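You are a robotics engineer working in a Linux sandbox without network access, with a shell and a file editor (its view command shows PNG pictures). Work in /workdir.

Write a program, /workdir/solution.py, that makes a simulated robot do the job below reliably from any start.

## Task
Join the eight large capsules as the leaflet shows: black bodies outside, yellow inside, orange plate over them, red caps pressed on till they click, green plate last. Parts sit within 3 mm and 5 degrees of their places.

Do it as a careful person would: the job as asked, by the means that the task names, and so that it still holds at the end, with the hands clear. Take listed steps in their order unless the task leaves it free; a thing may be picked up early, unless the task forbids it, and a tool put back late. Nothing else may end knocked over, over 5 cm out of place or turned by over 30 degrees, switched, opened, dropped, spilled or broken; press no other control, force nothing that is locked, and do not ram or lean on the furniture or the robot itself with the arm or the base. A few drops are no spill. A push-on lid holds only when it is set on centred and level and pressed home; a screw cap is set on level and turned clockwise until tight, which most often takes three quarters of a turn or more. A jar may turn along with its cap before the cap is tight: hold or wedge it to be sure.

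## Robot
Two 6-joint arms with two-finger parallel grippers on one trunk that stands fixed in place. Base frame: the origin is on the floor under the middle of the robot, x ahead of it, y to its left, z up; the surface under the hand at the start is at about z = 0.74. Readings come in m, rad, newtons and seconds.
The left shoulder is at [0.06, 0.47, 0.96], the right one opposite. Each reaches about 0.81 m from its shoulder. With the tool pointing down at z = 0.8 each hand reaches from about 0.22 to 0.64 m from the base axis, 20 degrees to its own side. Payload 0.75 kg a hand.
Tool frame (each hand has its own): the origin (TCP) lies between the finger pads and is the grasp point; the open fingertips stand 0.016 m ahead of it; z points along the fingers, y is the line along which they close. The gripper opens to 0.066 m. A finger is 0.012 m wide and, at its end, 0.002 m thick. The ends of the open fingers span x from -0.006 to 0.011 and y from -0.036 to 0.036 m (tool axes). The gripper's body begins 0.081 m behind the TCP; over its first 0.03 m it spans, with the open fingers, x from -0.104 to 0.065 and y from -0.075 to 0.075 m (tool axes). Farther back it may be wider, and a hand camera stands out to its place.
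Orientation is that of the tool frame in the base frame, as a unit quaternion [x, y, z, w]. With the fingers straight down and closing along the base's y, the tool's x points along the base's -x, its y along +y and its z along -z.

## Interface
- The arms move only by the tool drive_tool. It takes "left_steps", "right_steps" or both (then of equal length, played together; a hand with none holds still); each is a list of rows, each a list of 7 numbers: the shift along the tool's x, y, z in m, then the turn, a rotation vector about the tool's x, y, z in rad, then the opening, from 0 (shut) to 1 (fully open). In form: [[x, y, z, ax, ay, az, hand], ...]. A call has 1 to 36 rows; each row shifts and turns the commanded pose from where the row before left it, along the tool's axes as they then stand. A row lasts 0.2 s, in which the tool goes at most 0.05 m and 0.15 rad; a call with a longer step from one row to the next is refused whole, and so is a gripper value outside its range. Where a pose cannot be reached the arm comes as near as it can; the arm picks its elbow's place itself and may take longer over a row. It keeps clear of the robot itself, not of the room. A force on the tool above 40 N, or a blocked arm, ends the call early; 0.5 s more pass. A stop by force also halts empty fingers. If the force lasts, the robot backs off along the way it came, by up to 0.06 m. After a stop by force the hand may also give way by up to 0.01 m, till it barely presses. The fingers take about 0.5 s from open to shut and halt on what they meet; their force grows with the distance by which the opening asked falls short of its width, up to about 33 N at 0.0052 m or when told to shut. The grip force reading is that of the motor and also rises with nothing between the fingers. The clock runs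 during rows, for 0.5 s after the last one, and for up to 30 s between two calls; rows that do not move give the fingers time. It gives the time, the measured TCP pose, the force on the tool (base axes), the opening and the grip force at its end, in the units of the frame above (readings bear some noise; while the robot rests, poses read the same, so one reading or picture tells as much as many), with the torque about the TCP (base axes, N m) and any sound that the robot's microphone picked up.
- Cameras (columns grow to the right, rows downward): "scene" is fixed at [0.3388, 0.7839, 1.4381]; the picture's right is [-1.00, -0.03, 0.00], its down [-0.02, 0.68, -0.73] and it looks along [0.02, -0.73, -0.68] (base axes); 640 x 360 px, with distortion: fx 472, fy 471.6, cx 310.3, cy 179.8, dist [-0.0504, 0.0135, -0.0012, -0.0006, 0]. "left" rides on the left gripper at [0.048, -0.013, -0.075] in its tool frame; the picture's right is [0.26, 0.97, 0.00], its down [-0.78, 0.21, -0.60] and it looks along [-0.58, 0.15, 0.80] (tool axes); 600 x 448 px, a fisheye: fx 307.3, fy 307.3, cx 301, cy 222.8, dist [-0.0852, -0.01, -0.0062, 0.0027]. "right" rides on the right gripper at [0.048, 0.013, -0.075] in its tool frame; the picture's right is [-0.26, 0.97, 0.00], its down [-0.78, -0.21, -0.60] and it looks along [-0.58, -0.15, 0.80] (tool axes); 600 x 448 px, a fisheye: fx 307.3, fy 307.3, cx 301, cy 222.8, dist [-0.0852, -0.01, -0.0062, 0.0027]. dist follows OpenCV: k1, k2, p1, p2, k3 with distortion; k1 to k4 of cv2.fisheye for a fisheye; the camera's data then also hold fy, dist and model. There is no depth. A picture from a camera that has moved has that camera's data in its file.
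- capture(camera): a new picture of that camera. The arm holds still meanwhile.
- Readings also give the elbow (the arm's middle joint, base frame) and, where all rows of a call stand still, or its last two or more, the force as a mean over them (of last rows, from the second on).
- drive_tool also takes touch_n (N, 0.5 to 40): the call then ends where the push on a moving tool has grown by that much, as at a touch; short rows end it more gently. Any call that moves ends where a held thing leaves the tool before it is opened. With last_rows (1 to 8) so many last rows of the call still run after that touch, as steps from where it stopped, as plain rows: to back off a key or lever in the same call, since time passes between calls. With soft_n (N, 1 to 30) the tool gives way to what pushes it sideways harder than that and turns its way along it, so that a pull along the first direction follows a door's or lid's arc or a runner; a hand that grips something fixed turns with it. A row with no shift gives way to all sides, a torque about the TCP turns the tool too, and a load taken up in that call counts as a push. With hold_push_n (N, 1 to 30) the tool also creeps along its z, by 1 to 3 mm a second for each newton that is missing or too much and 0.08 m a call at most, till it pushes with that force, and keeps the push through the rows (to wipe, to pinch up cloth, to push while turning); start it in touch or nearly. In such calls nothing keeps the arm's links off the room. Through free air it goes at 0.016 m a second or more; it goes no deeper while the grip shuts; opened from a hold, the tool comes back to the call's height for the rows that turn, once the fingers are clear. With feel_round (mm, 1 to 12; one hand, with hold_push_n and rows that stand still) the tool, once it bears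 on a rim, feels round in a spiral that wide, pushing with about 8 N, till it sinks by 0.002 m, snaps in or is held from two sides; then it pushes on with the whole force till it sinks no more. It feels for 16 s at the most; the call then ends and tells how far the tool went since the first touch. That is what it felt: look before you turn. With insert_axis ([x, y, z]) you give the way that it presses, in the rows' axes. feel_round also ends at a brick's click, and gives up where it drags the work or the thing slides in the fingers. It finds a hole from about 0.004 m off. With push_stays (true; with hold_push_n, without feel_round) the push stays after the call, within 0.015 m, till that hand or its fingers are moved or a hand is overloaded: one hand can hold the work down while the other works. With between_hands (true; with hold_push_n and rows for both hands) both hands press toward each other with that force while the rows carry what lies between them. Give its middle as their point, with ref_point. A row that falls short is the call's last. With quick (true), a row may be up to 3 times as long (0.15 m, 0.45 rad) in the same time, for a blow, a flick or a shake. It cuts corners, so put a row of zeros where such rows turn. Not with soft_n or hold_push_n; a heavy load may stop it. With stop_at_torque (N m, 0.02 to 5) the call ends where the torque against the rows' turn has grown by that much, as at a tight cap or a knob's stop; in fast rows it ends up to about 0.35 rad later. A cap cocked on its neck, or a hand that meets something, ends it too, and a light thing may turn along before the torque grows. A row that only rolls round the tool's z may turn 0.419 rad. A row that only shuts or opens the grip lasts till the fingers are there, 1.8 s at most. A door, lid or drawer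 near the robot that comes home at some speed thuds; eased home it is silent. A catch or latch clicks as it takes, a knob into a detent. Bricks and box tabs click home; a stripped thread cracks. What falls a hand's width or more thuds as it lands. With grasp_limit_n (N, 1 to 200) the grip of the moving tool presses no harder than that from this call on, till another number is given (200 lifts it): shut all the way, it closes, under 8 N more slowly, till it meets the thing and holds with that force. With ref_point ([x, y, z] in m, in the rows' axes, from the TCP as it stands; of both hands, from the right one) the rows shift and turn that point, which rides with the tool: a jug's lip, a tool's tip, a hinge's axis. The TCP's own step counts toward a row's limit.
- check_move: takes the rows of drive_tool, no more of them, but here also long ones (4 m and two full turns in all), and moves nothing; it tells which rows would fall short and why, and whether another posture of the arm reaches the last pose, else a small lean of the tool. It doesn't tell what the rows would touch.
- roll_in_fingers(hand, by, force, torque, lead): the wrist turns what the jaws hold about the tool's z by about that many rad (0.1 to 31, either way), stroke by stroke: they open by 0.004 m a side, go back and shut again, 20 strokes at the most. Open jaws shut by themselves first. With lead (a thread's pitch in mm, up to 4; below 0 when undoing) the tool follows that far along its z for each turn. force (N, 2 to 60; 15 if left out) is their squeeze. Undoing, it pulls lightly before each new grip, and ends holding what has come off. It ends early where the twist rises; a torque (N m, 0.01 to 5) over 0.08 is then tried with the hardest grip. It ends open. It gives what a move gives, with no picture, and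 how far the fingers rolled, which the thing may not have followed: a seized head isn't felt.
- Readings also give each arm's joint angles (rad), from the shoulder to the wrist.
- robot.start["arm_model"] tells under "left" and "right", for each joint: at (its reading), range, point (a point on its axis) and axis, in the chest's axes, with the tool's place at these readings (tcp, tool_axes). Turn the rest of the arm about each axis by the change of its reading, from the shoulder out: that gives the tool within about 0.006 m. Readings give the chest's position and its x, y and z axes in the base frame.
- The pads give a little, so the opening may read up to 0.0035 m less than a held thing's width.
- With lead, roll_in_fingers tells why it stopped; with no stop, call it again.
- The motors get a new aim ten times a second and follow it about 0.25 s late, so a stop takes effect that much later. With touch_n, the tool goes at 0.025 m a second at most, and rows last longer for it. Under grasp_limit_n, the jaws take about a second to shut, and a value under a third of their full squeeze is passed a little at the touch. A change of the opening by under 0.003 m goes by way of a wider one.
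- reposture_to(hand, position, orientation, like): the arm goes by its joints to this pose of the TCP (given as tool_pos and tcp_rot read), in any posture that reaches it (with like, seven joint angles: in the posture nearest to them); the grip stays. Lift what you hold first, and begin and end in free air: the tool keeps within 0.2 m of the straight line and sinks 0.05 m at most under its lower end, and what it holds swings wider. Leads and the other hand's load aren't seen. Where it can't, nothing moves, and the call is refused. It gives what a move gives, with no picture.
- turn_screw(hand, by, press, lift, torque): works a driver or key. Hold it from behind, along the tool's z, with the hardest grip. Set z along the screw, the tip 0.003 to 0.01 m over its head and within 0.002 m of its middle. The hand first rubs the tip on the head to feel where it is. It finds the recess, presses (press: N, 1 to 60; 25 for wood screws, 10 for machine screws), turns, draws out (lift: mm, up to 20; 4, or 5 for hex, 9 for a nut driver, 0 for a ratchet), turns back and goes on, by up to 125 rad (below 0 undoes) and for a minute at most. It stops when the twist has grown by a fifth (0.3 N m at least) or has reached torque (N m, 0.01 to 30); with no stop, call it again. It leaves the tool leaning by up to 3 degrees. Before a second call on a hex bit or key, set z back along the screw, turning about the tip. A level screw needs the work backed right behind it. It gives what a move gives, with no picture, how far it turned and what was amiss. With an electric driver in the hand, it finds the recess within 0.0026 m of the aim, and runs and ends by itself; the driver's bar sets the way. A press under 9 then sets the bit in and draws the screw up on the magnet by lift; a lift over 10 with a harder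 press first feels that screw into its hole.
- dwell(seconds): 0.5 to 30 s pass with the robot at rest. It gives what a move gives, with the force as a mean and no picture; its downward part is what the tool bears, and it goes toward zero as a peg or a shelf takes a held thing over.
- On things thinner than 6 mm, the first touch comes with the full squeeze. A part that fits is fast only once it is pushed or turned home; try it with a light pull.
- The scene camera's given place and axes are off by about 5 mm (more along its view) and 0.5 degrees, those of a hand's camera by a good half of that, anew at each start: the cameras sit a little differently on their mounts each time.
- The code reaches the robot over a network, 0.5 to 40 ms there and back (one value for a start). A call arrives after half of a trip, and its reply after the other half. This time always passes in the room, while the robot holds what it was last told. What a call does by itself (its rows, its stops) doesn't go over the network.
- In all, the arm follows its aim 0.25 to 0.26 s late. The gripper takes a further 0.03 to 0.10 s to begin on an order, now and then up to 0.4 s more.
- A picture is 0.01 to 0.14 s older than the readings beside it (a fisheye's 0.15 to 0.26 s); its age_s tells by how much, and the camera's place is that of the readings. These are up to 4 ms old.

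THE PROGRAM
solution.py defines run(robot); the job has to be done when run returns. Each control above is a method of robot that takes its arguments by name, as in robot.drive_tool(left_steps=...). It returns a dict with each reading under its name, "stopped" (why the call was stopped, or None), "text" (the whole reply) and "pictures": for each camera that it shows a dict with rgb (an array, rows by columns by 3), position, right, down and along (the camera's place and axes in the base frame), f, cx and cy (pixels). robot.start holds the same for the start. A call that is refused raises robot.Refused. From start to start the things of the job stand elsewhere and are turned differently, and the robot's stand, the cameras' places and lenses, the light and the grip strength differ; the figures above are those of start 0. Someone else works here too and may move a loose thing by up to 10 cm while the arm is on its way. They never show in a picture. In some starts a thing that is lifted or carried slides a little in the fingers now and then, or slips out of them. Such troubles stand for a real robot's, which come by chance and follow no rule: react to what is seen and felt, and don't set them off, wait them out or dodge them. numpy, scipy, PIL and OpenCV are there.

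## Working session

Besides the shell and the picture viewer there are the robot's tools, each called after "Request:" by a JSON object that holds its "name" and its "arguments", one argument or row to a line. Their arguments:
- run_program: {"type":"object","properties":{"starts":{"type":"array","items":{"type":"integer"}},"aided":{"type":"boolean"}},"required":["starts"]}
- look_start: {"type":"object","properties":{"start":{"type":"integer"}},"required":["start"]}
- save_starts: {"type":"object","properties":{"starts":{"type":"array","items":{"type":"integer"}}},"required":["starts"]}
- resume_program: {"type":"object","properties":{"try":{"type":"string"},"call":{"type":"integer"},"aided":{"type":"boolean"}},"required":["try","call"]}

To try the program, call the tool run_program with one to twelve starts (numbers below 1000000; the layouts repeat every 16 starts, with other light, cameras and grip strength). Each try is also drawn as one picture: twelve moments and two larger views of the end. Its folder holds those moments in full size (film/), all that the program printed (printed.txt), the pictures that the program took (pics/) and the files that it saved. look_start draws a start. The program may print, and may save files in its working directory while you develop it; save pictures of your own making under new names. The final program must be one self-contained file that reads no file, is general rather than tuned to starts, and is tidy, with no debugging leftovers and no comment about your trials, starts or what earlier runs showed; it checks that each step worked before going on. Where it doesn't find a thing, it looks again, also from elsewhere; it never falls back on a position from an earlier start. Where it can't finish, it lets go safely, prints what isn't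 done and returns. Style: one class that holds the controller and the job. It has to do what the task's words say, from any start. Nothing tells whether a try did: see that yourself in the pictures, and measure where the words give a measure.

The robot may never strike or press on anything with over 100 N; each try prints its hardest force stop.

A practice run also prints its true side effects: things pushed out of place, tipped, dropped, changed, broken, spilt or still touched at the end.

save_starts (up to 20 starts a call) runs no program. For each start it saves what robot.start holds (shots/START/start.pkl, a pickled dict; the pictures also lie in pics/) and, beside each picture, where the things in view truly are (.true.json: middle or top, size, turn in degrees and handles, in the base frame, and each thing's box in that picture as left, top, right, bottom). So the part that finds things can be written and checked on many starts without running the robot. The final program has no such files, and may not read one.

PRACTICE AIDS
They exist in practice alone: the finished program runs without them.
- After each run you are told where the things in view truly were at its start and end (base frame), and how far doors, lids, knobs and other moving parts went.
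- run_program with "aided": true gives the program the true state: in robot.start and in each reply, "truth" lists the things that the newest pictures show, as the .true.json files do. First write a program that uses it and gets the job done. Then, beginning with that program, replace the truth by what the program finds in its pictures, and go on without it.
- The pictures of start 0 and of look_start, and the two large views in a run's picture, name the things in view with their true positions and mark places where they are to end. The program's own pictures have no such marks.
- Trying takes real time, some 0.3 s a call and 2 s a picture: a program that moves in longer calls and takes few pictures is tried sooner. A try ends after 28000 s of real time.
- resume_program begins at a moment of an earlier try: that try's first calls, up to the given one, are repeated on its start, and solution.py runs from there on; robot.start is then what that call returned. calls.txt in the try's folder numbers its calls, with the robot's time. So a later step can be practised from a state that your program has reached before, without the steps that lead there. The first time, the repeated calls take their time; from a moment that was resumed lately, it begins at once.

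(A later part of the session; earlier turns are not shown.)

Request:
{"name": "run_program", "arguments": {
  "starts": [216,217,218,219,220,221,222,227,229,235,237,238],
  "aided": true
}}

```text
start 216: the program ran to its end; ended at 1327 s after 786 calls; force stops 0; side effects: none; picture: runs/040_start216/film.png
truly, at the start (base frame, m): large charcoal capsule body middle [0.621, 0.118, 0.769], turned -33.0 degrees; large turmeric capsule body middle [0.317, 0.247, 0.757], turned -5.0 degrees; large turmeric capsule body middle [0.591, 0.066, 0.769], turned -23.0 degrees; large charcoal capsule body middle [0.31, 0.069, 0.757], turned 76.0 degrees; large charcoal capsule body middle [0.603, 0.281, 0.769], turned -103.0 degrees; large turmeric capsule body middle [0.632, 0.172, 0.769], turned 32.0 degrees; large turmeric capsule body middle [0.315, 0.153, 0.757], turned 135.0 degrees; large charcoal capsule body middle [0.545, 0.356, 0.769], turned 30.0 degrees; large middle plate middle [0.395, 0.06, 0.767], turned -90.0 degrees; large capping plate middle [0.61, -0.153, 0.77], turned -90.0 degrees; large red cap middle [0.313, -0.223, 0.75], turned 106.0 degrees; large red cap middle [0.587, -0.279, 0.75], turned -46.0 degrees; large red cap middle [0.338, -0.287, 0.75], turned 153.0 degrees; large red cap middle [0.407, -0.069, 0.762], turned -16.0 degrees; large red cap middle [0.532, -0.128, 0.762], turned 65.0 degrees; large red cap middle [0.462, -0.102, 0.762], turned 145.0 degrees
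truly, at the end (base frame, m): large middle plate middle [0.521, 0.06, 0.781], turned -90.0 degrees; large capping plate middle [0.52, 0.06, 0.79], turned -90.0 degrees; large red cap middle [0.506, 0.042, 0.795], turned -53.0 degrees; large red cap middle [0.507, 0.077, 0.795], turned -129.0 degrees; large red cap middle [0.507, 0.114, 0.795], turned -86.0 degrees; large red cap middle [0.534, 0.042, 0.795], turned 22.0 degrees; large red cap middle [0.534, 0.078, 0.795], turned 11.0 degrees; large red cap middle [0.534, 0.005, 0.795], turned -146.0 degrees; large red cap middle [0.507, 0.006, 0.795], turned -31.0 degrees; large red cap middle [0.535, 0.114, 0.795], turned -114.0 degrees; cloth tray middle [0.425, -0.775, 0.762], turned -90.0 degrees
done

start 217: the program ran to its end; ended at 1234 s after 775 calls; force stops 0; side effects: none; picture: runs/040_start217/film.png
truly, at the start (base frame, m): large charcoal capsule body middle [0.309, 0.152, 0.757], turned -105.0 degrees; large turmeric capsule body middle [0.446, 0.108, 0.769], turned -77.0 degrees; large turmeric capsule body middle [0.337, 0.096, 0.769], turned -13.0 degrees; large charcoal capsule body middle [0.303, 0.028, 0.757], turned 94.0 degrees; large charcoal capsule body middle [0.403, 0.327, 0.757], turned -44.0 degrees; large turmeric capsule body middle [0.551, 0.24, 0.769], turned 71.0 degrees; large turmeric capsule body middle [0.462, 0.156, 0.769], turned 117.0 degrees; large charcoal capsule body middle [0.449, 0.288, 0.757], turned 87.0 degrees; large middle plate middle [0.395, -0.04, 0.767], turned -90.0 degrees; large capping plate middle [0.61, -0.253, 0.77], turned -90.0 degrees; large red cap middle [0.398, -0.367, 0.75], turned -39.0 degrees; large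 red cap middle [0.339, -0.203, 0.762], turned -54.0 degrees; large red cap middle [0.668, -0.296, 0.75], turned 157.0 degrees; large red cap middle [0.308, -0.064, 0.75], turned 173.0 degrees; large red cap middle [0.302, -0.142, 0.75], turned -129.0 degrees; large red cap middle [0.614, 0.03, 0.762], turned -60.0 degrees
truly, at the end (base frame, m): large charcoal capsule body middle [0.535, 0.015, 0.781], turned 55.0 degrees; large turmeric capsule body middle [0.534, -0.057, 0.781], turned -135.0 degrees; large turmeric capsule body middle [0.506, -0.058, 0.781], turned -64.0 degrees; large charcoal capsule body middle [0.534, -0.094, 0.781], turned 11.0 degrees; large charcoal capsule body middle [0.507, 0.014, 0.781], turned 143.0 degrees; large turmeric capsule body middle [0.507, -0.021, 0.781], turned 140.0 degrees; large turmeric capsule body middle [0.535, -0.022, 0.781], turned -169.0 degrees; large charcoal capsule body middle [0.506, -0.094, 0.781], turned -168.0 degrees; large middle plate middle [0.52, -0.04, 0.781], turned -90.0 degrees; large capping plate middle [0.52, -0.04, 0.79], turned -90.0 degrees; large red cap middle [0.507, 0.014, 0.795], turned -106.0 degrees; large red cap middle [0.506, -0.094, 0.795], turned 101.0 degrees; large red cap middle [0.507, -0.021, 0.795], turned -158.0 degrees; large red cap middle [0.535, 0.015, 0.795], turned 8.0 degrees; large red cap middle [0.506, -0.058, 0.795], turned 59.0 degrees; large red cap middle [0.534, -0.094, 0.795], turned -29.0 degrees
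done

start 218: the program ran to its end; ended at 1294 s after 803 calls; force stops 0; side effects: none; picture: runs/040_start218/film.png
truly, at the start (base frame, m): large charcoal capsule body middle [0.612, 0.113, 0.769], turned -69.0 degrees; large turmeric capsule body middle [0.592, 0.307, 0.769], turned 74.0 degrees; large turmeric capsule body middle [0.615, 0.074, 0.769], turned -25.0 degrees; large charcoal capsule body middle [0.541, 0.256, 0.769], turned -52.0 degrees; large charcoal capsule body middle [0.476, 0.424, 0.757], turned 95.0 degrees; large turmeric capsule body middle [0.355, 0.271, 0.769], turned 114.0 degrees; large turmeric capsule body middle [0.59, 0.351, 0.769], turned 111.0 degrees; large charcoal capsule body middle [0.559, 0.408, 0.757], turned -115.0 degrees; large middle plate middle [0.395, 0.06, 0.767], turned -90.0 degrees; large capping plate middle [0.61, -0.153, 0.77], turned -90.0 degrees; large red cap middle [0.316, -0.027, 0.75], turned 162.0 degrees; large red cap middle [0.475, 0.196, 0.762], turned 5.0 degrees; large red cap middle [0.594, 0.04, 0.762], turned 129.0 degrees; large red cap middle [0.514, -0.288, 0.75], turned 42.0 degrees; large red cap middle [0.309, 0.04, 0.75], turned 0.0 degrees; large red cap middle [0.345, -0.243, 0.762], turned 118.0 degrees
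truly, at the end (base frame, m): large middle plate middle [0.52, 0.06, 0.781], turned -90.0 degrees; large capping plate middle [0.52, 0.06, 0.79], turned -90.0 degrees; large red cap middle [0.535, 0.114, 0.795], turned -17.0 degrees; large red cap middle [0.534, 0.042, 0.795], turned 121.0 degrees; large red cap middle [0.534, 0.006, 0.795], turned 157.0 degrees; large red cap middle [0.506, 0.078, 0.795], turned -70.0 degrees; large red cap middle [0.534, 0.078, 0.795], turned 157.0 degrees; large red cap middle [0.506, 0.042, 0.795], turned -92.0 degrees; large red cap middle [0.506, 0.006, 0.795], turned 54.0 degrees; large red cap middle [0.507, 0.114, 0.795], turned 174.0 degrees; cloth tray middle [0.425, -0.775, 0.762], turned -90.0 degrees
done

start 219: the program ran to its end; ended at 1245 s after 763 calls; force stops 0; side effects: none; picture: runs/040_start219/film.png
truly, at the start (base frame, m): large charcoal capsule body middle [0.377, 0.238, 0.757], turned 29.0 degrees; large turmeric capsule body middle [0.488, 0.075, 0.769], turned -79.0 degrees; large turmeric capsule body middle [0.369, 0.273, 0.757], turned 49.0 degrees; large charcoal capsule body middle [0.478, 0.262, 0.757], turned 28.0 degrees; large charcoal capsule body middle [0.426, 0.268, 0.757], turned -44.0 degrees; large turmeric capsule body middle [0.539, 0.124, 0.769], turned -24.0 degrees; large turmeric capsule body middle [0.307, 0.046, 0.769], turned -107.0 degrees; large charcoal capsule body middle [0.553, 0.039, 0.769], turned 11.0 degrees; large middle plate middle [0.345, -0.09, 0.767], turned -90.0 degrees; large capping plate middle [0.576, -0.39, 0.758], turned -1.0 degrees; large red cap middle [0.51, -0.244, 0.762], turned -166.0 degrees; large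 red cap middle [0.278, -0.137, 0.762], turned 122.0 degrees; large red cap middle [0.314, -0.311, 0.762], turned 50.0 degrees; large red cap middle [0.373, -0.212, 0.762], turned -142.0 degrees; large red cap middle [0.319, -0.456, 0.75], turned 155.0 degrees; large red cap middle [0.29, -0.074, 0.762], turned -104.0 degrees
truly, at the end (base frame, m): large charcoal capsule body middle [0.485, -0.035, 0.781], turned 148.0 degrees; large turmeric capsule body middle [0.484, -0.107, 0.781], turned -11.0 degrees; large turmeric capsule body middle [0.457, -0.071, 0.781], turned -101.0 degrees; large charcoal capsule body middle [0.456, -0.144, 0.781], turned 12.0 degrees; large charcoal capsule body middle [0.456, -0.036, 0.781], turned 149.0 degrees; large turmeric capsule body middle [0.485, -0.071, 0.781], turned 11.0 degrees; large turmeric capsule body middle [0.457, -0.107, 0.781], turned -169.0 degrees; large charcoal capsule body middle [0.485, -0.144, 0.781], turned -108.0 degrees; large middle plate middle [0.47, -0.09, 0.781], turned -90.0 degrees; large capping plate middle [0.47, -0.09, 0.79], turned -90.0 degrees; large red cap middle [0.485, -0.144, 0.795], turned 114.0 degrees; large red cap middle [0.456, -0.144, 0.795], turned -169.0 degrees; large red cap middle [0.457, -0.107, 0.795], turned -148.0 degrees; large red cap middle [0.485, -0.071, 0.795], turned -15.0 degrees; large red cap middle [0.456, -0.036, 0.795], turned 74.0 degrees; large red cap middle [0.485, -0.035, 0.795], turned 38.0 degrees
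done

start 220: the program ran to its end; ended at 1364 s after 816 calls; force stops 0; side effects: none; picture: runs/040_start220/film.png
truly, at the start (base frame, m): large charcoal capsule body middle [0.346, 0.355, 0.769], turned 46.0 degrees; large turmeric capsule body middle [0.451, 0.073, 0.769], turned -105.0 degrees; large turmeric capsule body middle [0.608, 0.235, 0.769], turned 158.0 degrees; large charcoal capsule body middle [0.44, -0.07, 0.769], turned 12.0 degrees; large charcoal capsule body middle [0.334, 0.391, 0.757], turned 33.0 degrees; large turmeric capsule body middle [0.373, -0.061, 0.769], turned -159.0 degrees; large turmeric capsule body middle [0.454, 0.253, 0.769], turned -26.0 degrees; large charcoal capsule body middle [0.455, 0.135, 0.769], turned 4.0 degrees; large middle plate middle [0.395, 0.06, 0.767], turned -90.0 degrees; large capping plate middle [0.622, 0.023, 0.758], turned 91.0 degrees; large red cap middle [0.302, -0.179, 0.75], turned -36.0 degrees; large red cap middle [0.297, 0.178, 0.75], turned 66.0 degrees; large red cap middle [0.453, 0.104, 0.762], turned -89.0 degrees; large red cap middle [0.655, -0.226, 0.75], turned -157.0 degrees; large red cap middle [0.549, -0.125, 0.762], turned 15.0 degrees; large red cap middle [0.347, -0.239, 0.762], turned -23.0 degrees
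truly, at the end (base frame, m): large middle plate middle [0.52, 0.06, 0.781], turned -90.0 degrees; large capping plate middle [0.52, 0.06, 0.79], turned 90.0 degrees; large red cap middle [0.506, 0.006, 0.795], turned 166.0 degrees; large red cap middle [0.534, 0.078, 0.795], turned -67.0 degrees; large red cap middle [0.535, 0.006, 0.795], turned -136.0 degrees; large red cap middle [0.534, 0.114, 0.795], turned -142.0 degrees; large red cap middle [0.534, 0.042, 0.795], turned -61.0 degrees; large red cap middle [0.507, 0.042, 0.795], turned 142.0 degrees; large red cap middle [0.507, 0.114, 0.795], turned -65.0 degrees; large red cap middle [0.506, 0.078, 0.795], turned 160.0 degrees; cloth tray middle [0.425, -0.775, 0.762], turned -90.0 degrees; green t-shirt middle [0.471, 0.8, 0.77], its own corners (two of the hem, then the upper outer ends) [[0.371, 0.816, 0.746], [0.515, 0.882, 0.753], [0.513, 0.854, 0.745], [0.391, 0.758, 0.745]], the middle of its top edge [0.506, 0.781, 0.754], 22% lying open
done

start 221: the program ran to its end; ended at 1506 s after 877 calls; force stops 0; side effects: none; picture: runs/040_start221/film.png
truly, at the start (base frame, m): large charcoal capsule body middle [0.299, 0.067, 0.747], turned 95.0 degrees; large turmeric capsule body middle [0.375, 0.259, 0.757], turned -71.0 degrees; large turmeric capsule body middle [0.33, -0.006, 0.769], turned 63.0 degrees; large charcoal capsule body middle [0.578, 0.202, 0.769], turned 56.0 degrees; large charcoal capsule body middle [0.516, 0.285, 0.757], turned -176.0 degrees; large turmeric capsule body middle [0.459, -0.23, 0.769], turned 51.0 degrees; large turmeric capsule body middle [0.557, 0.114, 0.769], turned -20.0 degrees; large charcoal capsule body middle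 [0.562, 0.047, 0.769], turned -87.0 degrees; large middle plate middle [0.395, -0.09, 0.767], turned -90.0 degrees; large capping plate middle [0.578, -0.435, 0.756], turned -75.0 degrees; large red cap middle [0.306, -0.276, 0.75], turned 44.0 degrees; large red cap middle [0.389, -0.469, 0.75], turned -107.0 degrees; large red cap middle [0.453, -0.101, 0.762], turned 178.0 degrees; large red cap middle [0.34, -0.298, 0.762], turned 78.0 degrees; large red cap middle [0.594, 0.01, 0.762], turned 19.0 degrees; large red cap middle [0.467, -0.357, 0.762], turned 99.0 degrees
truly, at the end (base frame, m): large charcoal capsule body middle [0.507, -0.143, 0.781], turned -54.0 degrees; large turmeric capsule body middle [0.506, -0.072, 0.781], turned 108.0 degrees; large turmeric capsule body middle [0.507, -0.107, 0.781], turned -79.0 degrees; large charcoal capsule body middle [0.535, -0.035, 0.781], turned 80.0 degrees; large charcoal capsule body middle [0.506, -0.035, 0.781], turned -54.0 degrees; large turmeric capsule body middle [0.534, -0.107, 0.781], turned -93.0 degrees; large turmeric capsule body middle [0.535, -0.072, 0.781], turned 17.0 degrees; large charcoal capsule body middle [0.534, -0.143, 0.781], turned 175.0 degrees; large middle plate middle [0.521, -0.09, 0.781], turned -90.0 degrees; large capping plate middle [0.52, -0.09, 0.79], turned -90.0 degrees; large red cap middle [0.507, -0.143, 0.795], turned -129.0 degrees; large red cap middle [0.506, -0.072, 0.795], turned -53.0 degrees; large red cap middle [0.534, -0.107, 0.795], turned -140.0 degrees; large red cap middle [0.535, -0.035, 0.795], turned -112.0 degrees; large red cap middle [0.534, -0.143, 0.795], turned -71.0 degrees; large red cap middle [0.535, -0.072, 0.795], turned 4.0 degrees
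done

start 222: the program ran to its end; ended at 2669 s after 1733 calls; force stops 0; side effects: none; picture: runs/040_start222/film.png
truly, at the start (base frame, m): large charcoal capsule body middle [0.42, 0.225, 0.769], turned -6.0 degrees; large turmeric capsule body middle [0.677, 0.223, 0.769], turned -146.0 degrees; large turmeric capsule body middle [0.618, 0.172, 0.769], turned -42.0 degrees; large charcoal capsule body middle [0.673, -0.051, 0.769], turned 77.0 degrees; large charcoal capsule body middle [0.382, 0.252, 0.769], turned 57.0 degrees; large turmeric capsule body middle [0.504, 0.218, 0.769], turned -100.0 degrees; large turmeric capsule body middle [0.358, -0.027, 0.757], turned 90.0 degrees; large charcoal capsule body middle [0.391, 0.295, 0.769], turned -84.0 degrees; large middle plate middle [0.445, 0.01, 0.767], turned -90.0 degrees; large capping plate middle [0.511, -0.398, 0.746], turned -7.0 degrees; large red cap middle [0.425, -0.263, 0.762], turned 143.0 degrees; large red cap middle [0.379, -0.323, 0.75], turned 156.0 degrees; large red cap middle [0.538, -0.282, 0.762], turned -137.0 degrees; large red cap middle [0.687, -0.124, 0.762], turned 162.0 degrees; large red cap middle [0.61, -0.256, 0.762], turned 141.0 degrees; large red cap middle [0.469, -0.138, 0.762], turned -127.0 degrees
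truly, at the end (base frame, m): large charcoal capsule body middle [0.585, 0.064, 0.781], turned 145.0 degrees; large turmeric capsule body middle [0.557, 0.027, 0.781], turned -161.0 degrees; large turmeric capsule body middle [0.585, -0.009, 0.781], turned 18.0 degrees; large charcoal capsule body middle [0.585, -0.044, 0.781], turned 115.0 degrees; large charcoal capsule body middle [0.556, -0.043, 0.781], turned -101.0 degrees; large turmeric capsule body middle [0.585, 0.027, 0.781], turned 154.0 degrees; large turmeric capsule body middle [0.558, -0.008, 0.781], turned -165.0 degrees; large charcoal capsule body middle [0.557, 0.064, 0.781], turned 123.0 degrees; large middle plate middle [0.571, 0.01, 0.794], turned -90.0 degrees; large capping plate middle [0.511, -0.398, 0.746], turned -7.0 degrees; large red cap middle [0.426, -0.264, 0.762], turned 143.0 degrees; large red cap middle [0.379, -0.323, 0.75], turned 156.0 degrees; large red cap middle [0.539, -0.283, 0.762], turned -137.0 degrees; large red cap middle [0.688, -0.125, 0.762], turned 162.0 degrees; large red cap middle [0.611, -0.257, 0.762], turned 141.0 degrees; large red cap middle [0.47, -0.139, 0.762], turned -127.0 degrees
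not done: step 9 (orange), step 10 (red), step 11 (red), step 12 (red), step 13 (red), step 14 (red), step 15 (red), step 16 (red), step 17 (red), step 18 (green)

start 227: the program ran to its end; ended at 1493 s after 928 calls; force stops 0; side effects: none; picture: runs/040_start227/film.png
truly, at the start (base frame, m): large charcoal capsule body middle [0.515, 0.214, 0.769], turned -45.0 degrees; large turmeric capsule body middle [0.567, 0.076, 0.769], turned 161.0 degrees; large turmeric capsule body middle [0.607, -0.031, 0.757], turned 9.0 degrees; large charcoal capsule body middle [0.55, 0.221, 0.769], turned 56.0 degrees; large charcoal capsule body middle [0.28, 0.074, 0.769], turned -102.0 degrees; large turmeric capsule body middle [0.572, 0.018, 0.769], turned 146.0 degrees; large turmeric capsule body middle [0.316, 0.296, 0.769], turned 111.0 degrees; large charcoal capsule body middle [0.279, 0.12, 0.769], turned -129.0 degrees; large middle plate middle [0.345, 0.01, 0.767], turned -90.0 degrees; large capping plate middle [0.493, -0.326, 0.756], turned 84.0 degrees; large red cap middle [0.639, -0.107, 0.749], turned -155.0 degrees; large red cap middle [0.247, -0.036, 0.75], turned -133.0 degrees; large red cap middle [0.312, -0.144, 0.762], turned 127.0 degrees; large red cap middle [0.394, -0.142, 0.762], turned -140.0 degrees; large red cap middle [0.539, -0.025, 0.762], turned -83.0 degrees; large red cap middle [0.398, -0.097, 0.762], turned -168.0 degrees
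truly, at the end (base frame, m): large middle plate middle [0.47, 0.01, 0.781], turned -90.0 degrees; large capping plate middle [0.47, 0.01, 0.79], turned -90.0 degrees; large red cap middle [0.484, 0.064, 0.795], turned -138.0 degrees; large red cap middle [0.456, -0.008, 0.795], turned 33.0 degrees; large red cap middle [0.456, -0.043, 0.795], turned -81.0 degrees; large red cap middle [0.484, -0.008, 0.795], turned 51.0 degrees; large red cap middle [0.484, -0.044, 0.795], turned 13.0 degrees; large red cap middle [0.484, 0.028, 0.795], turned -46.0 degrees; large red cap middle [0.456, 0.064, 0.795], turned 40.0 degrees; large red cap middle [0.456, 0.028, 0.795], turned -11.0 degrees; green t-shirt middle [0.421, 0.75, 0.77], its own corners (two of the hem, then the upper outer ends) [[0.321, 0.766, 0.746], [0.465, 0.832, 0.753], [0.463, 0.804, 0.745], [0.341, 0.708, 0.745]], the middle of its top edge [0.456, 0.731, 0.754], 22% lying open; cloth tray middle [0.375, -0.825, 0.762], turned -90.0 degrees; washing basket middle [0.417, 0.875, 0.77], turned -90.0 degrees
done

start 229: the program ran to its end; ended at 1754 s after 1098 calls; force stops 0; side effects: none; picture: runs/040_start229/film.png
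truly, at the start (base frame, m): large charcoal capsule body middle [0.401, 0.443, 0.757], turned -132.0 degrees; large turmeric capsule body middle [0.409, 0.288, 0.769], turned 17.0 degrees; large turmeric capsule body middle [0.404, 0.409, 0.769], turned 78.0 degrees; large charcoal capsule body middle [0.601, 0.454, 0.757], turned 16.0 degrees; large charcoal capsule body middle [0.363, 0.255, 0.757], turned -157.0 degrees; large turmeric capsule body middle [0.462, 0.486, 0.757], turned 88.0 degrees; large turmeric capsule body middle [0.646, 0.262, 0.769], turned -17.0 degrees; large charcoal capsule body middle [0.686, 0.193, 0.769], turned 173.0 degrees; large middle plate middle [0.445, 0.11, 0.767], turned -90.0 degrees; large capping plate middle [0.66, -0.103, 0.77], turned -90.0 degrees; large red cap middle [0.438, -0.262, 0.749], turned 50.0 degrees; large red cap middle [0.694, 0.163, 0.762], turned -170.0 degrees; large red cap middle [0.421, -0.146, 0.762], turned -135.0 degrees; large red cap middle [0.609, -0.231, 0.75], turned 164.0 degrees; large red cap middle [0.494, 0.243, 0.762], turned 158.0 degrees; large red cap middle [0.516, -0.055, 0.762], turned -90.0 degrees
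truly, at the end (base frame, m): large middle plate middle [0.57, 0.11, 0.781], turned -90.0 degrees; large capping plate middle [0.57, 0.11, 0.79], turned -90.0 degrees; large red cap middle [0.556, 0.164, 0.795], turned -169.0 degrees; large red cap middle [0.584, 0.056, 0.795], turned -35.0 degrees; large red cap middle [0.556, 0.056, 0.795], turned -39.0 degrees; large red cap middle [0.556, 0.092, 0.795], turned 179.0 degrees; large red cap middle [0.584, 0.128, 0.795], turned 30.0 degrees; large red cap middle [0.584, 0.092, 0.795], turned -39.0 degrees; large red cap middle [0.584, 0.164, 0.795], turned 177.0 degrees; large red cap middle [0.556, 0.128, 0.795], turned 125.0 degrees; cloth tray middle [0.475, -0.725, 0.762], turned -90.0 degrees
done

start 235: the program ran to its end; ended at 1356 s after 807 calls; force stops 0; side effects: none; picture: runs/040_start235/film.png
truly, at the start (base frame, m): large charcoal capsule body middle [0.377, 0.238, 0.757], turned 29.0 degrees; large turmeric capsule body middle [0.488, 0.075, 0.769], turned -79.0 degrees; large turmeric capsule body middle [0.369, 0.273, 0.757], turned 49.0 degrees; large charcoal capsule body middle [0.478, 0.262, 0.757], turned 28.0 degrees; large charcoal capsule body middle [0.426, 0.268, 0.757], turned -44.0 degrees; large turmeric capsule body middle [0.539, 0.124, 0.769], turned -24.0 degrees; large turmeric capsule body middle [0.307, 0.046, 0.769], turned -107.0 degrees; large charcoal capsule body middle [0.553, 0.039, 0.769], turned 11.0 degrees; large middle plate middle [0.345, -0.09, 0.767], turned -90.0 degrees; large capping plate middle [0.576, -0.39, 0.758], turned -1.0 degrees; large red cap middle [0.51, -0.244, 0.762], turned -166.0 degrees; large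 red cap middle [0.278, -0.137, 0.762], turned 122.0 degrees; large red cap middle [0.314, -0.311, 0.762], turned 50.0 degrees; large red cap middle [0.373, -0.212, 0.762], turned -142.0 degrees; large red cap middle [0.319, -0.456, 0.75], turned 155.0 degrees; large red cap middle [0.29, -0.074, 0.762], turned -104.0 degrees
truly, at the end (base frame, m): large charcoal capsule body middle [0.484, -0.036, 0.781], turned 147.0 degrees; large turmeric capsule body middle [0.484, -0.108, 0.781], turned -34.0 degrees; large charcoal capsule body middle [0.456, -0.144, 0.781], turned 11.0 degrees; large charcoal capsule body middle [0.456, -0.036, 0.781], turned 148.0 degrees; large turmeric capsule body middle [0.485, -0.072, 0.781], turned 44.0 degrees; large turmeric capsule body middle [0.456, -0.108, 0.781], turned -177.0 degrees; large charcoal capsule body middle [0.484, -0.144, 0.781], turned 13.0 degrees; large middle plate middle [0.47, -0.09, 0.781], turned 90.0 degrees; large capping plate middle [0.47, -0.09, 0.79], turned 90.0 degrees; large red cap middle [0.484, -0.144, 0.795], turned -77.0 degrees; large red cap middle [0.456, -0.036, 0.795], turned 152.0 degrees; large red cap middle [0.484, -0.036, 0.795], turned 39.0 degrees; large red cap middle [0.484, -0.108, 0.795], turned 157.0 degrees; green t-shirt middle [0.421, 0.65, 0.77], its own corners (two of the hem, then the upper outer ends) [[0.321, 0.666, 0.746], [0.465, 0.732, 0.753], [0.463, 0.704, 0.745], [0.341, 0.608, 0.745]], the middle of its top edge [0.456, 0.631, 0.754], 22% lying open; washing basket middle [0.417, 0.775, 0.77], turned -90.0 degrees; orange t-shirt middle [0.41, 0.889, 0.779], its own corners (two of the hem, then the upper outer ends) [[0.405, 0.935, 0.747], [0.398, 0.894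, 0.745], [0.338, 0.843, 0.745], [0.513, 0.909, 0.745]], the middle of its top edge [0.425, 0.836, 0.751], 20% lying open
done

start 237: the program ran to its end; ended at 1506 s after 884 calls; force stops 0; side effects: none; picture: runs/040_start237/film.png
truly, at the start (base frame, m): large charcoal capsule body middle [0.299, 0.066, 0.747], turned 95.0 degrees; large turmeric capsule body middle [0.375, 0.259, 0.757], turned -71.0 degrees; large turmeric capsule body middle [0.33, -0.006, 0.769], turned 63.0 degrees; large charcoal capsule body middle [0.578, 0.202, 0.769], turned 56.0 degrees; large charcoal capsule body middle [0.516, 0.285, 0.757], turned -176.0 degrees; large turmeric capsule body middle [0.459, -0.23, 0.769], turned 51.0 degrees; large turmeric capsule body middle [0.557, 0.114, 0.769], turned -20.0 degrees; large charcoal capsule body middle [0.562, 0.047, 0.769], turned -87.0 degrees; large middle plate middle [0.395, -0.09, 0.767], turned -90.0 degrees; large capping plate middle [0.578, -0.436, 0.756], turned -75.0 degrees; large red cap middle [0.306, -0.276, 0.75], turned 44.0 degrees; large red cap middle [0.388, -0.47, 0.75], turned -107.0 degrees; large red cap middle [0.453, -0.101, 0.762], turned 178.0 degrees; large red cap middle [0.34, -0.298, 0.762], turned 78.0 degrees; large red cap middle [0.594, 0.01, 0.762], turned 19.0 degrees; large red cap middle [0.467, -0.357, 0.762], turned 99.0 degrees
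truly, at the end (base frame, m): large charcoal capsule body middle [0.507, -0.143, 0.781], turned 64.0 degrees; large turmeric capsule body middle [0.507, -0.071, 0.781], turned 110.0 degrees; large turmeric capsule body middle [0.506, -0.108, 0.781], turned -79.0 degrees; large charcoal capsule body middle [0.535, -0.035, 0.781], turned 79.0 degrees; large charcoal capsule body middle [0.507, -0.036, 0.781], turned -61.0 degrees; large turmeric capsule body middle [0.535, -0.107, 0.781], turned -94.0 degrees; large turmeric capsule body middle [0.535, -0.071, 0.781], turned 15.0 degrees; large charcoal capsule body middle [0.535, -0.144, 0.781], turned 170.0 degrees; large middle plate middle [0.52, -0.09, 0.781], turned -90.0 degrees; large capping plate middle [0.52, -0.09, 0.79], turned -90.0 degrees; large red cap middle [0.507, -0.143, 0.795], turned -128.0 degrees; large red cap middle [0.507, -0.036, 0.795], turned 105.0 degrees; large red cap middle [0.535, -0.107, 0.795], turned -82.0 degrees; large red cap middle [0.535, -0.035, 0.795], turned -103.0 degrees; large red cap middle [0.535, -0.144, 0.795], turned -66.0 degrees; large red cap middle [0.535, -0.071, 0.795], turned -5.0 degrees
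done

start 238: the program ran to its end; ended at 2466 s after 1278 calls; force stops 0; side effects: none; picture: runs/040_start238/film.png
truly, at the start (base frame, m): large charcoal capsule body middle [0.42, 0.225, 0.769], turned -6.0 degrees; large turmeric capsule body middle [0.677, 0.223, 0.769], turned -146.0 degrees; large turmeric capsule body middle [0.618, 0.172, 0.769], turned -42.0 degrees; large charcoal capsule body middle [0.673, -0.051, 0.769], turned 77.0 degrees; large charcoal capsule body middle [0.382, 0.252, 0.769], turned 57.0 degrees; large turmeric capsule body middle [0.504, 0.218, 0.769], turned -100.0 degrees; large turmeric capsule body middle [0.358, -0.027, 0.757], turned 90.0 degrees; large charcoal capsule body middle [0.391, 0.295, 0.769], turned -84.0 degrees; large middle plate middle [0.445, 0.01, 0.767], turned -90.0 degrees; large capping plate middle [0.511, -0.398, 0.746], turned -7.0 degrees; large red cap middle [0.425, -0.263, 0.762], turned 143.0 degrees; large red cap middle [0.379, -0.323, 0.75], turned 156.0 degrees; large red cap middle [0.538, -0.282, 0.762], turned -137.0 degrees; large red cap middle [0.687, -0.124, 0.762], turned 162.0 degrees; large red cap middle [0.61, -0.256, 0.762], turned 141.0 degrees; large red cap middle [0.469, -0.138, 0.762], turned -127.0 degrees
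truly, at the end (base frame, m): large charcoal capsule body middle [0.459, 0.29, 0.769], turned 6.0 degrees; large turmeric capsule body middle [0.553, 0.029, 0.781], turned -162.0 degrees; large turmeric capsule body middle [0.581, -0.008, 0.781], turned 16.0 degrees; large charcoal capsule body middle [0.405, -0.173, 0.769], turned 173.0 degrees; large charcoal capsule body middle [0.582, -0.042, 0.781], turned -135.0 degrees; large turmeric capsule body middle [0.581, 0.029, 0.781], turned 124.0 degrees; large turmeric capsule body middle [0.553, -0.007, 0.781], turned -168.0 degrees; large charcoal capsule body middle [0.459, 0.209, 0.769], turned -26.0 degrees; large middle plate middle [0.445, 0.01, 0.767], turned -90.0 degrees; large capping plate middle [0.511, -0.398, 0.746], turned -7.0 degrees; large red cap middle [0.425, -0.263, 0.762], turned 143.0 degrees; large red cap middle [0.379, -0.323, 0.75], turned 156.0 degrees; large red cap middle [0.538, -0.282, 0.762], turned -137.0 degrees; large red cap middle [0.687, -0.124, 0.762], turned 162.0 degrees; large red cap middle [0.61, -0.256, 0.762], turned 141.0 degrees; large red cap middle [0.469, -0.138, 0.762], turned -127.0 degrees
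not done: step 5 (black), step 6 (black), step 7 (black), step 8 (black), step 9 (orange), step 10 (red), step 11 (red), step 12 (red), step 13 (red), step 14 (red), step 15 (red), step 16 (red), step 17 (red), step 18 (green)
```

```bash
cd /workdir; for s in 222 238; do echo == $s; grep "SETBACK\|STRAIGHT\|PRESS\|LOOSEN\|SEARCH\|FETCH\|stopped\|STEP" runs/040_start$s/dev.log | cut -c1-110 | head -48; done
```

```text
== 222
  42    88 STEP 0 yellow
  74   143 STEP 1 yellow
 100   178 STEP 2 yellow
 133   238 STEP 3 yellow
 174   286 STEP 4 black
 210   355 STEP 5 black
 237   403 STEP 6 black
 323   535 STEP 7 black
 357   590 STEP 8 orange
 432   716 SETBACK do_step the orange part is not in its seat
 433   718 STEP 8 orange
 504   828 SETBACK do_step the orange part is not in its seat
 505   830 STEP 8 orange
 585   946 SETBACK do_step the orange part is not in its seat
 586   947 STEP 8 orange
 586   947 SEARCH orange
 693  1143 SETBACK do_step the orange part is not in its seat
 694  1145 STEP 8 orange
 760  1242 SETBACK do_step the orange part is not in its seat
 761  1244 STEP 8 orange
 823  1334 SETBACK do_step the orange part is not in its seat
 824  1335 STEP 8 orange
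 894  1435 SETBACK do_step the orange part is not in its seat
 895  1437 STEP 8 orange
 957  1527 SETBACK do_step the orange part is not in its seat
 958  1529 STEP 8 orange
1029  1639 SETBACK do_step the orange part is not in its seat
1030  1641 STEP 8 orange
1090  1723 SETBACK do_step the orange part is not in its seat
1091  1725 STEP 8 orange
1180  1852 SETBACK do_step the orange part is not in its seat
1181  1854 STEP 8 orange
1243  1951 SETBACK do_step the orange part is not in its seat
1244  1953 STEP 8 orange
1309  2042 SETBACK do_step the orange part is not in its seat
1310  2043 STEP 8 orange
1377  2141 SETBACK do_step the orange part is not in its seat
1378  2142 STEP 8 orange
1452  2242 SETBACK do_step the orange part is not in its seat
1453  2244 STEP 8 orange
1517  2342 SETBACK do_step the orange part is not in its seat
1518  2344 STEP 8 orange
1589  2453 SETBACK do_step the orange part is not in its seat
1590  2455 STEP 8 orange
1655  2561 SETBACK do_step the orange part is not in its seat
1656  2562 STEP 8 orange
1730  2659 SETBACK do_step the orange part is not in its seat
== 238
  42    92 STEP 0 yellow
  81   155 STEP 1 yellow
 113   202 STEP 2 yellow
 141   250 STEP 3 yellow
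 174   292 STEP 4 black
 178   310 SETBACK do_step there is no way to take the black part
 179   312 STEP 4 black
 299   467 SETBACK do_step the left hand is blocked
 318   494 STEP 4 black
 380   598   STRAIGHTEN (-4.3,-0.4,0.0)
 404   655   STRAIGHTEN (-4.7,-0.2,0.0)
 422   686 SETBACK do_step the black part is not in its seat
 423   688 STEP 4 black
 432   712 SETBACK do_step the black part is not where it was seen
 433   713 STEP 4 black
 433   713 SEARCH black
 475   823 SETBACK do_step the black part is not where it was seen
 476   825 STEP 4 black
 476   825 SEARCH black
 538   971 SETBACK do_step the left hand is blocked
 553   997 STEP 4 black
 573  1037 SETBACK do_step the right hand is blocked
 575  1038 SETBACK set_aside the black part sits badly in the hand
 581  1054 STEP 4 black
 601  1099 SETBACK do_step the left hand is blocked
 619  1129 STEP 4 black
 641  1167 SETBACK do_step the left hand is blocked
 663  1199 STEP 4 black
 685  1239 SETBACK do_step the right hand is blocked
 687  1240 SETBACK set_aside the black part sits badly in the hand
 693  1252 STEP 4 black
 716  1301 SETBACK do_step the left hand is blocked
 736  1334 STEP 4 black
 758  1370 SETBACK do_step the left hand is blocked
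 777  1401 STEP 4 black
 777  1401 SEARCH black
 834  1527 SETBACK do_step the right hand is blocked
 836  1528 SETBACK set_aside the black part sits badly in the hand
 843  1550 STEP 4 black
 843  1550 SEARCH black
 908  1706 SETBACK do_step the left hand is blocked
 928  1739 STEP 4 black
 928  1739 SEARCH black
 952  1800 SETBACK do_step the black part is not where it was seen
 953  1802 STEP 4 black
 953  1802 SEARCH black
 986  1884 SETBACK do_step the black part is not where it was seen
 987  1886 STEP 4 black
```

```bash
cd /workdir; awk '$1>=237 && $1<=435' runs/040_start222/dev.log | cut -c1-150 | grep -v "  look sc" | head -130
```

```text
 237   403   seated true-est(0.0,1.0,0.0) tilt 0/0
 237   403 STEP 6 black
 239   408   inspect (-188.0,241.8,769.0) lead 1.59 true-est(-0.0,0.2,0.0) tilt 0/0
 239   408   route left cost 0.9 final pitch -45
 241   416   confirm sc 1.27 moved (0.4,-0.2,0.0) true-est(-0.4,0.4,0.0) tilt 0/0
 243   418   confirm sc 1.45 moved (1.0,-0.7,0.0) true-est(-1.4,1.1,0.0) tilt 0/0
 244   419   settle n 1 (0.0,-0.0,0.7)
 249   425   hold gap 12.6 sc 17 sh 0.37 chg (0.8,-0.0,0.7) [-0.  -0.1 -0. ] true-est(-0.4,0.6,-0.7) tilt 0/0
 252   435   hold gap 12.7 sc 9 sh 0.20 chg (-0.1,-0.0,-0.1) [-0.   0.1 -0. ] true-est(0.5,0.0,-1.0) tilt 1/0
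 254   436   hold gap 12.7 sc 9 sh 0.21 chg (3.0,-0.8,-5.1) [-0.2  0.6 -0.2] true-est(2.1,-1.0,-7.0) tilt 0/0
 256   439   settle n 2 (0.6,-0.1,0.0)
 258   441   lower left 18.9  (1.3,-1.3,19.1)2 (1.3,-1.3,19.0)6 (1.8,-2.0,18.9)10
 260   443   hold gap 12.6 sc 23 sh 0.49 chg (0.0,-0.0,0.0) [-0.  0. -0.] true-est(2.0,-2.0,-6.2) tilt 1/0
 262   444   hold gap 12.6 sc 23 sh 0.49 chg (0.0,0.0,-0.0) [ 0.  0. -0.] true-est(1.5,-1.6,-6.9) tilt 1/0
 264   447   settle n 2 (-0.1,0.3,-0.2)
 266   449   lower left 18.2  (0.9,-0.8,18.8)0 (1.8,-1.1,18.4)6 (1.8,-1.3,18.2)6
 268   451   hold gap 12.6 sc 20 sh 0.43 chg (0.0,-0.0,-0.0) [-0.   0.1 -0. ] true-est(1.4,-2.0,-6.9) tilt 2/0
 270   452   hold gap 12.6 sc 22 sh 0.47 chg (-0.0,-0.0,-0.0) [-0.  0. -0.] true-est(1.7,-2.0,-6.3) tilt 1/0
 273   456   settle n 3 (-0.2,-0.4,-0.3)
 275   458   lower left 18.5  (0.7,-1.4,18.7)-0 (0.7,-1.6,18.5)6 (0.6,-1.7,18.5)5
 277   460   hold gap 12.6 sc 21 sh 0.45 chg (0.0,-0.0,-0.0) [-0.  0. -0.] true-est(1.5,-1.5,-6.8) tilt 1/0
 279   461   hold gap 12.6 sc 21 sh 0.46 chg (-0.0,0.0,-0.0) [-0. -0. -0.] true-est(1.3,-1.2,-6.8) tilt 1/1
 283   466   settle n 4 (-0.2,-0.1,0.8)
 293   478   lower left 6.1  (0.7,-1.2,19.9)-1 (0.9,-0.2,16.7)3 (0.8,0.2,14.8)3 (0.1,2.0,7.6)4 (0.8,0.4,6.3)6 (0.9,0.3,6.2)11 P2[1, -1, 7] (0.7,0.2,6.
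 302   490   lower left 6.0  (2.5,1.5,13.1)1 (1.7,2.6,7.5)3 (1.2,0.5,6.8)-1 (1.1,0.4,6.6)8 P2[5, -6, 7] (1.0,0.4,6.5)7 P4[0, 1, 9] (0.9,0.7,6.5)9 P7[0
 309   500   lower left 6.2  (0.6,3.0,7.3)-2 (0.7,0.6,6.5)8 P2[-2, 4, 6] (0.3,0.7,6.4)6 P4[-3, 6, 8] (0.1,1.2,6.5)8 P7[-3, 5, 11] (-0.0,1.8,6.3)11 P10
 313   504   is_seated False sc 1.24 true-est(1.0,1.0,0.0) tilt 10/0
 317   523   is_seated False sc 1.03 true-est(1.0,1.0,0.0) tilt 10/0
 319   526   is_seated False sc 1.14 true-est(1.0,1.0,0.0) tilt 10/0
 321   533   is_seated False sc 1.04 true-est(1.0,1.0,0.0) tilt 10/0
 323   535   seated true-est(1.0,1.0,0.0) tilt 10/0
 323   535 STEP 7 black
 326   547   inspect (-178.8,285.2,769.0) lead 1.58 true-est(-0.2,-0.2,0.0) tilt 0/0
 326   547   route left cost 0.1 final pitch -29
 328   550   confirm sc 1.14 moved (-0.1,-0.7,0.0) true-est(-0.1,0.4,0.0) tilt 0/0
 330   552   confirm sc 1.27 moved (0.1,0.4,0.0) true-est(-0.2,0.0,0.0) tilt 0/0
 331   553   settle n 1 (-0.3,-0.9,1.7)
 336   559   hold gap 12.9 sc 21 sh 0.46 chg (0.2,-0.2,0.0) [-0.  0. -0.] true-est(-0.4,-0.5,-0.4) tilt 0/0
 339   569   hold gap 12.9 sc 15 sh 0.33 chg (-0.1,0.0,0.1) [ 0. -0.  0.] true-est(-0.4,-0.6,0.2) tilt 1/0
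 341   571   hold gap 12.9 sc 13 sh 0.28 chg (-0.1,0.1,-0.0) [ 0. -0.  0.] true-est(-0.5,-0.2,0.1) tilt 0/0
 348   580   settle n 7 (0.3,-0.1,1.0)
 353   586   lower left 0.3  (1.4,-1.2,20.0)-1 (0.9,-1.0,17.0)2 (0.9,-1.2,14.3)3 (-0.5,0.6,8.0)2 (0.2,0.1,3.7)3 (0.6,-0.0,0.3)3
 357   590   seated true-est(1.0,0.0,0.0) tilt 0/0
 357   590 STEP 8 orange
 359   593   is_seated False sc 1.09 true-est(1.0,1.0,0.0) tilt 10/0
 359   593   is_seated False sc 0.02 true-est(1.0,0.0,0.0) tilt 0/0
 361   600   is_seated False sc 0.43 true-est(1.0,1.0,0.0) tilt 10/0
 366   615   inspect (-125.1,-2.4,765.9) lead 0.00 true-est(0.1,2.4,1.1) tilt 0/1
 366   615   route left cost 2.7 final pitch -40
 369   629   confirm sc 86 sh 0.55 moved (0.1,2.1,1.0) true-est(-0.0,0.3,0.1) tilt 0/1
 374   636   settle n 4 (1.2,0.3,0.5)
 376   638   confirm sc 65 sh 0.46 moved (-0.7,0.3,0.2) true-est(0.7,0.0,-0.1) tilt 0/1
 378   640   settle n 2 (-0.3,0.5,-0.2)
 383   647   hold gap 57.3 sc 56 sh 0.43 chg (-0.1,0.1,0.0) [ 0.1 -0.2 -0.4] true-est(-0.1,-0.1,0.4) tilt 1/1
 385   651   hold gap 57.3 sc 62 sh 0.47 chg (0.1,0.0,0.1) [-0.1 -0.1 -0. ] true-est(0.6,0.5,-0.3) tilt 1/0
 387   652   hold gap 57.3 sc 65 sh 0.50 chg (0.1,-0.0,-0.1) [-0.   0.1 -0. ] true-est(-0.2,-0.2,-0.3) tilt 1/0
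 390   656   settle n 3 (0.2,-0.4,0.8)
 406   677   lower left 9.6  (1.3,-1.0,41.9)-1 (-0.0,-1.5,39.2)2 (-1.1,-0.7,34.2)3 (-0.3,-0.7,30.6)1 (0.0,-0.6,22.8)-4 (-0.0,-0.8,25.1)-2 (0.2,-1.0,19
 414   687   lower left 9.6  (-0.2,-0.4,11.9)-2 (0.1,-0.6,11.7)2 (0.4,-0.5,11.8)7 P2[-10, 5, 4] (0.2,-0.2,11.0)4 P4[-1, -2, 6] (0.1,0.0,10.4)6 P7[0, -
 420   695   lower left 8.5  (0.4,-0.3,10.4)-3 (0.2,-0.1,10.7)-3 (0.7,-0.4,10.5)7 P2[8, -5, 1] (0.6,-0.1,10.4)1 P4[3, -2, 6] (0.6,-0.1,9.6)6 P7[-5, 0,
 424   698   is_seated False sc 9 sh 0.06 true-est(0.0,0.0,14.0) tilt 9/0
 426   701   is_seated False sc 9 sh 0.07 true-est(0.0,0.0,14.0) tilt 9/0
 428   708   is_seated False sc 7 sh 0.06 true-est(0.0,0.0,14.0) tilt 9/0
 430   714   is_seated False sc 10 sh 0.07 true-est(0.0,0.0,14.0) tilt 9/0
 432   716   is_seated False sc 17 sh 0.12 true-est(0.0,0.0,14.0) tilt 9/0
 432   716 SETBACK do_step the orange part is not in its seat
 433   718 STEP 8 orange
 433   718   route left cost 2.7 final pitch -46
```

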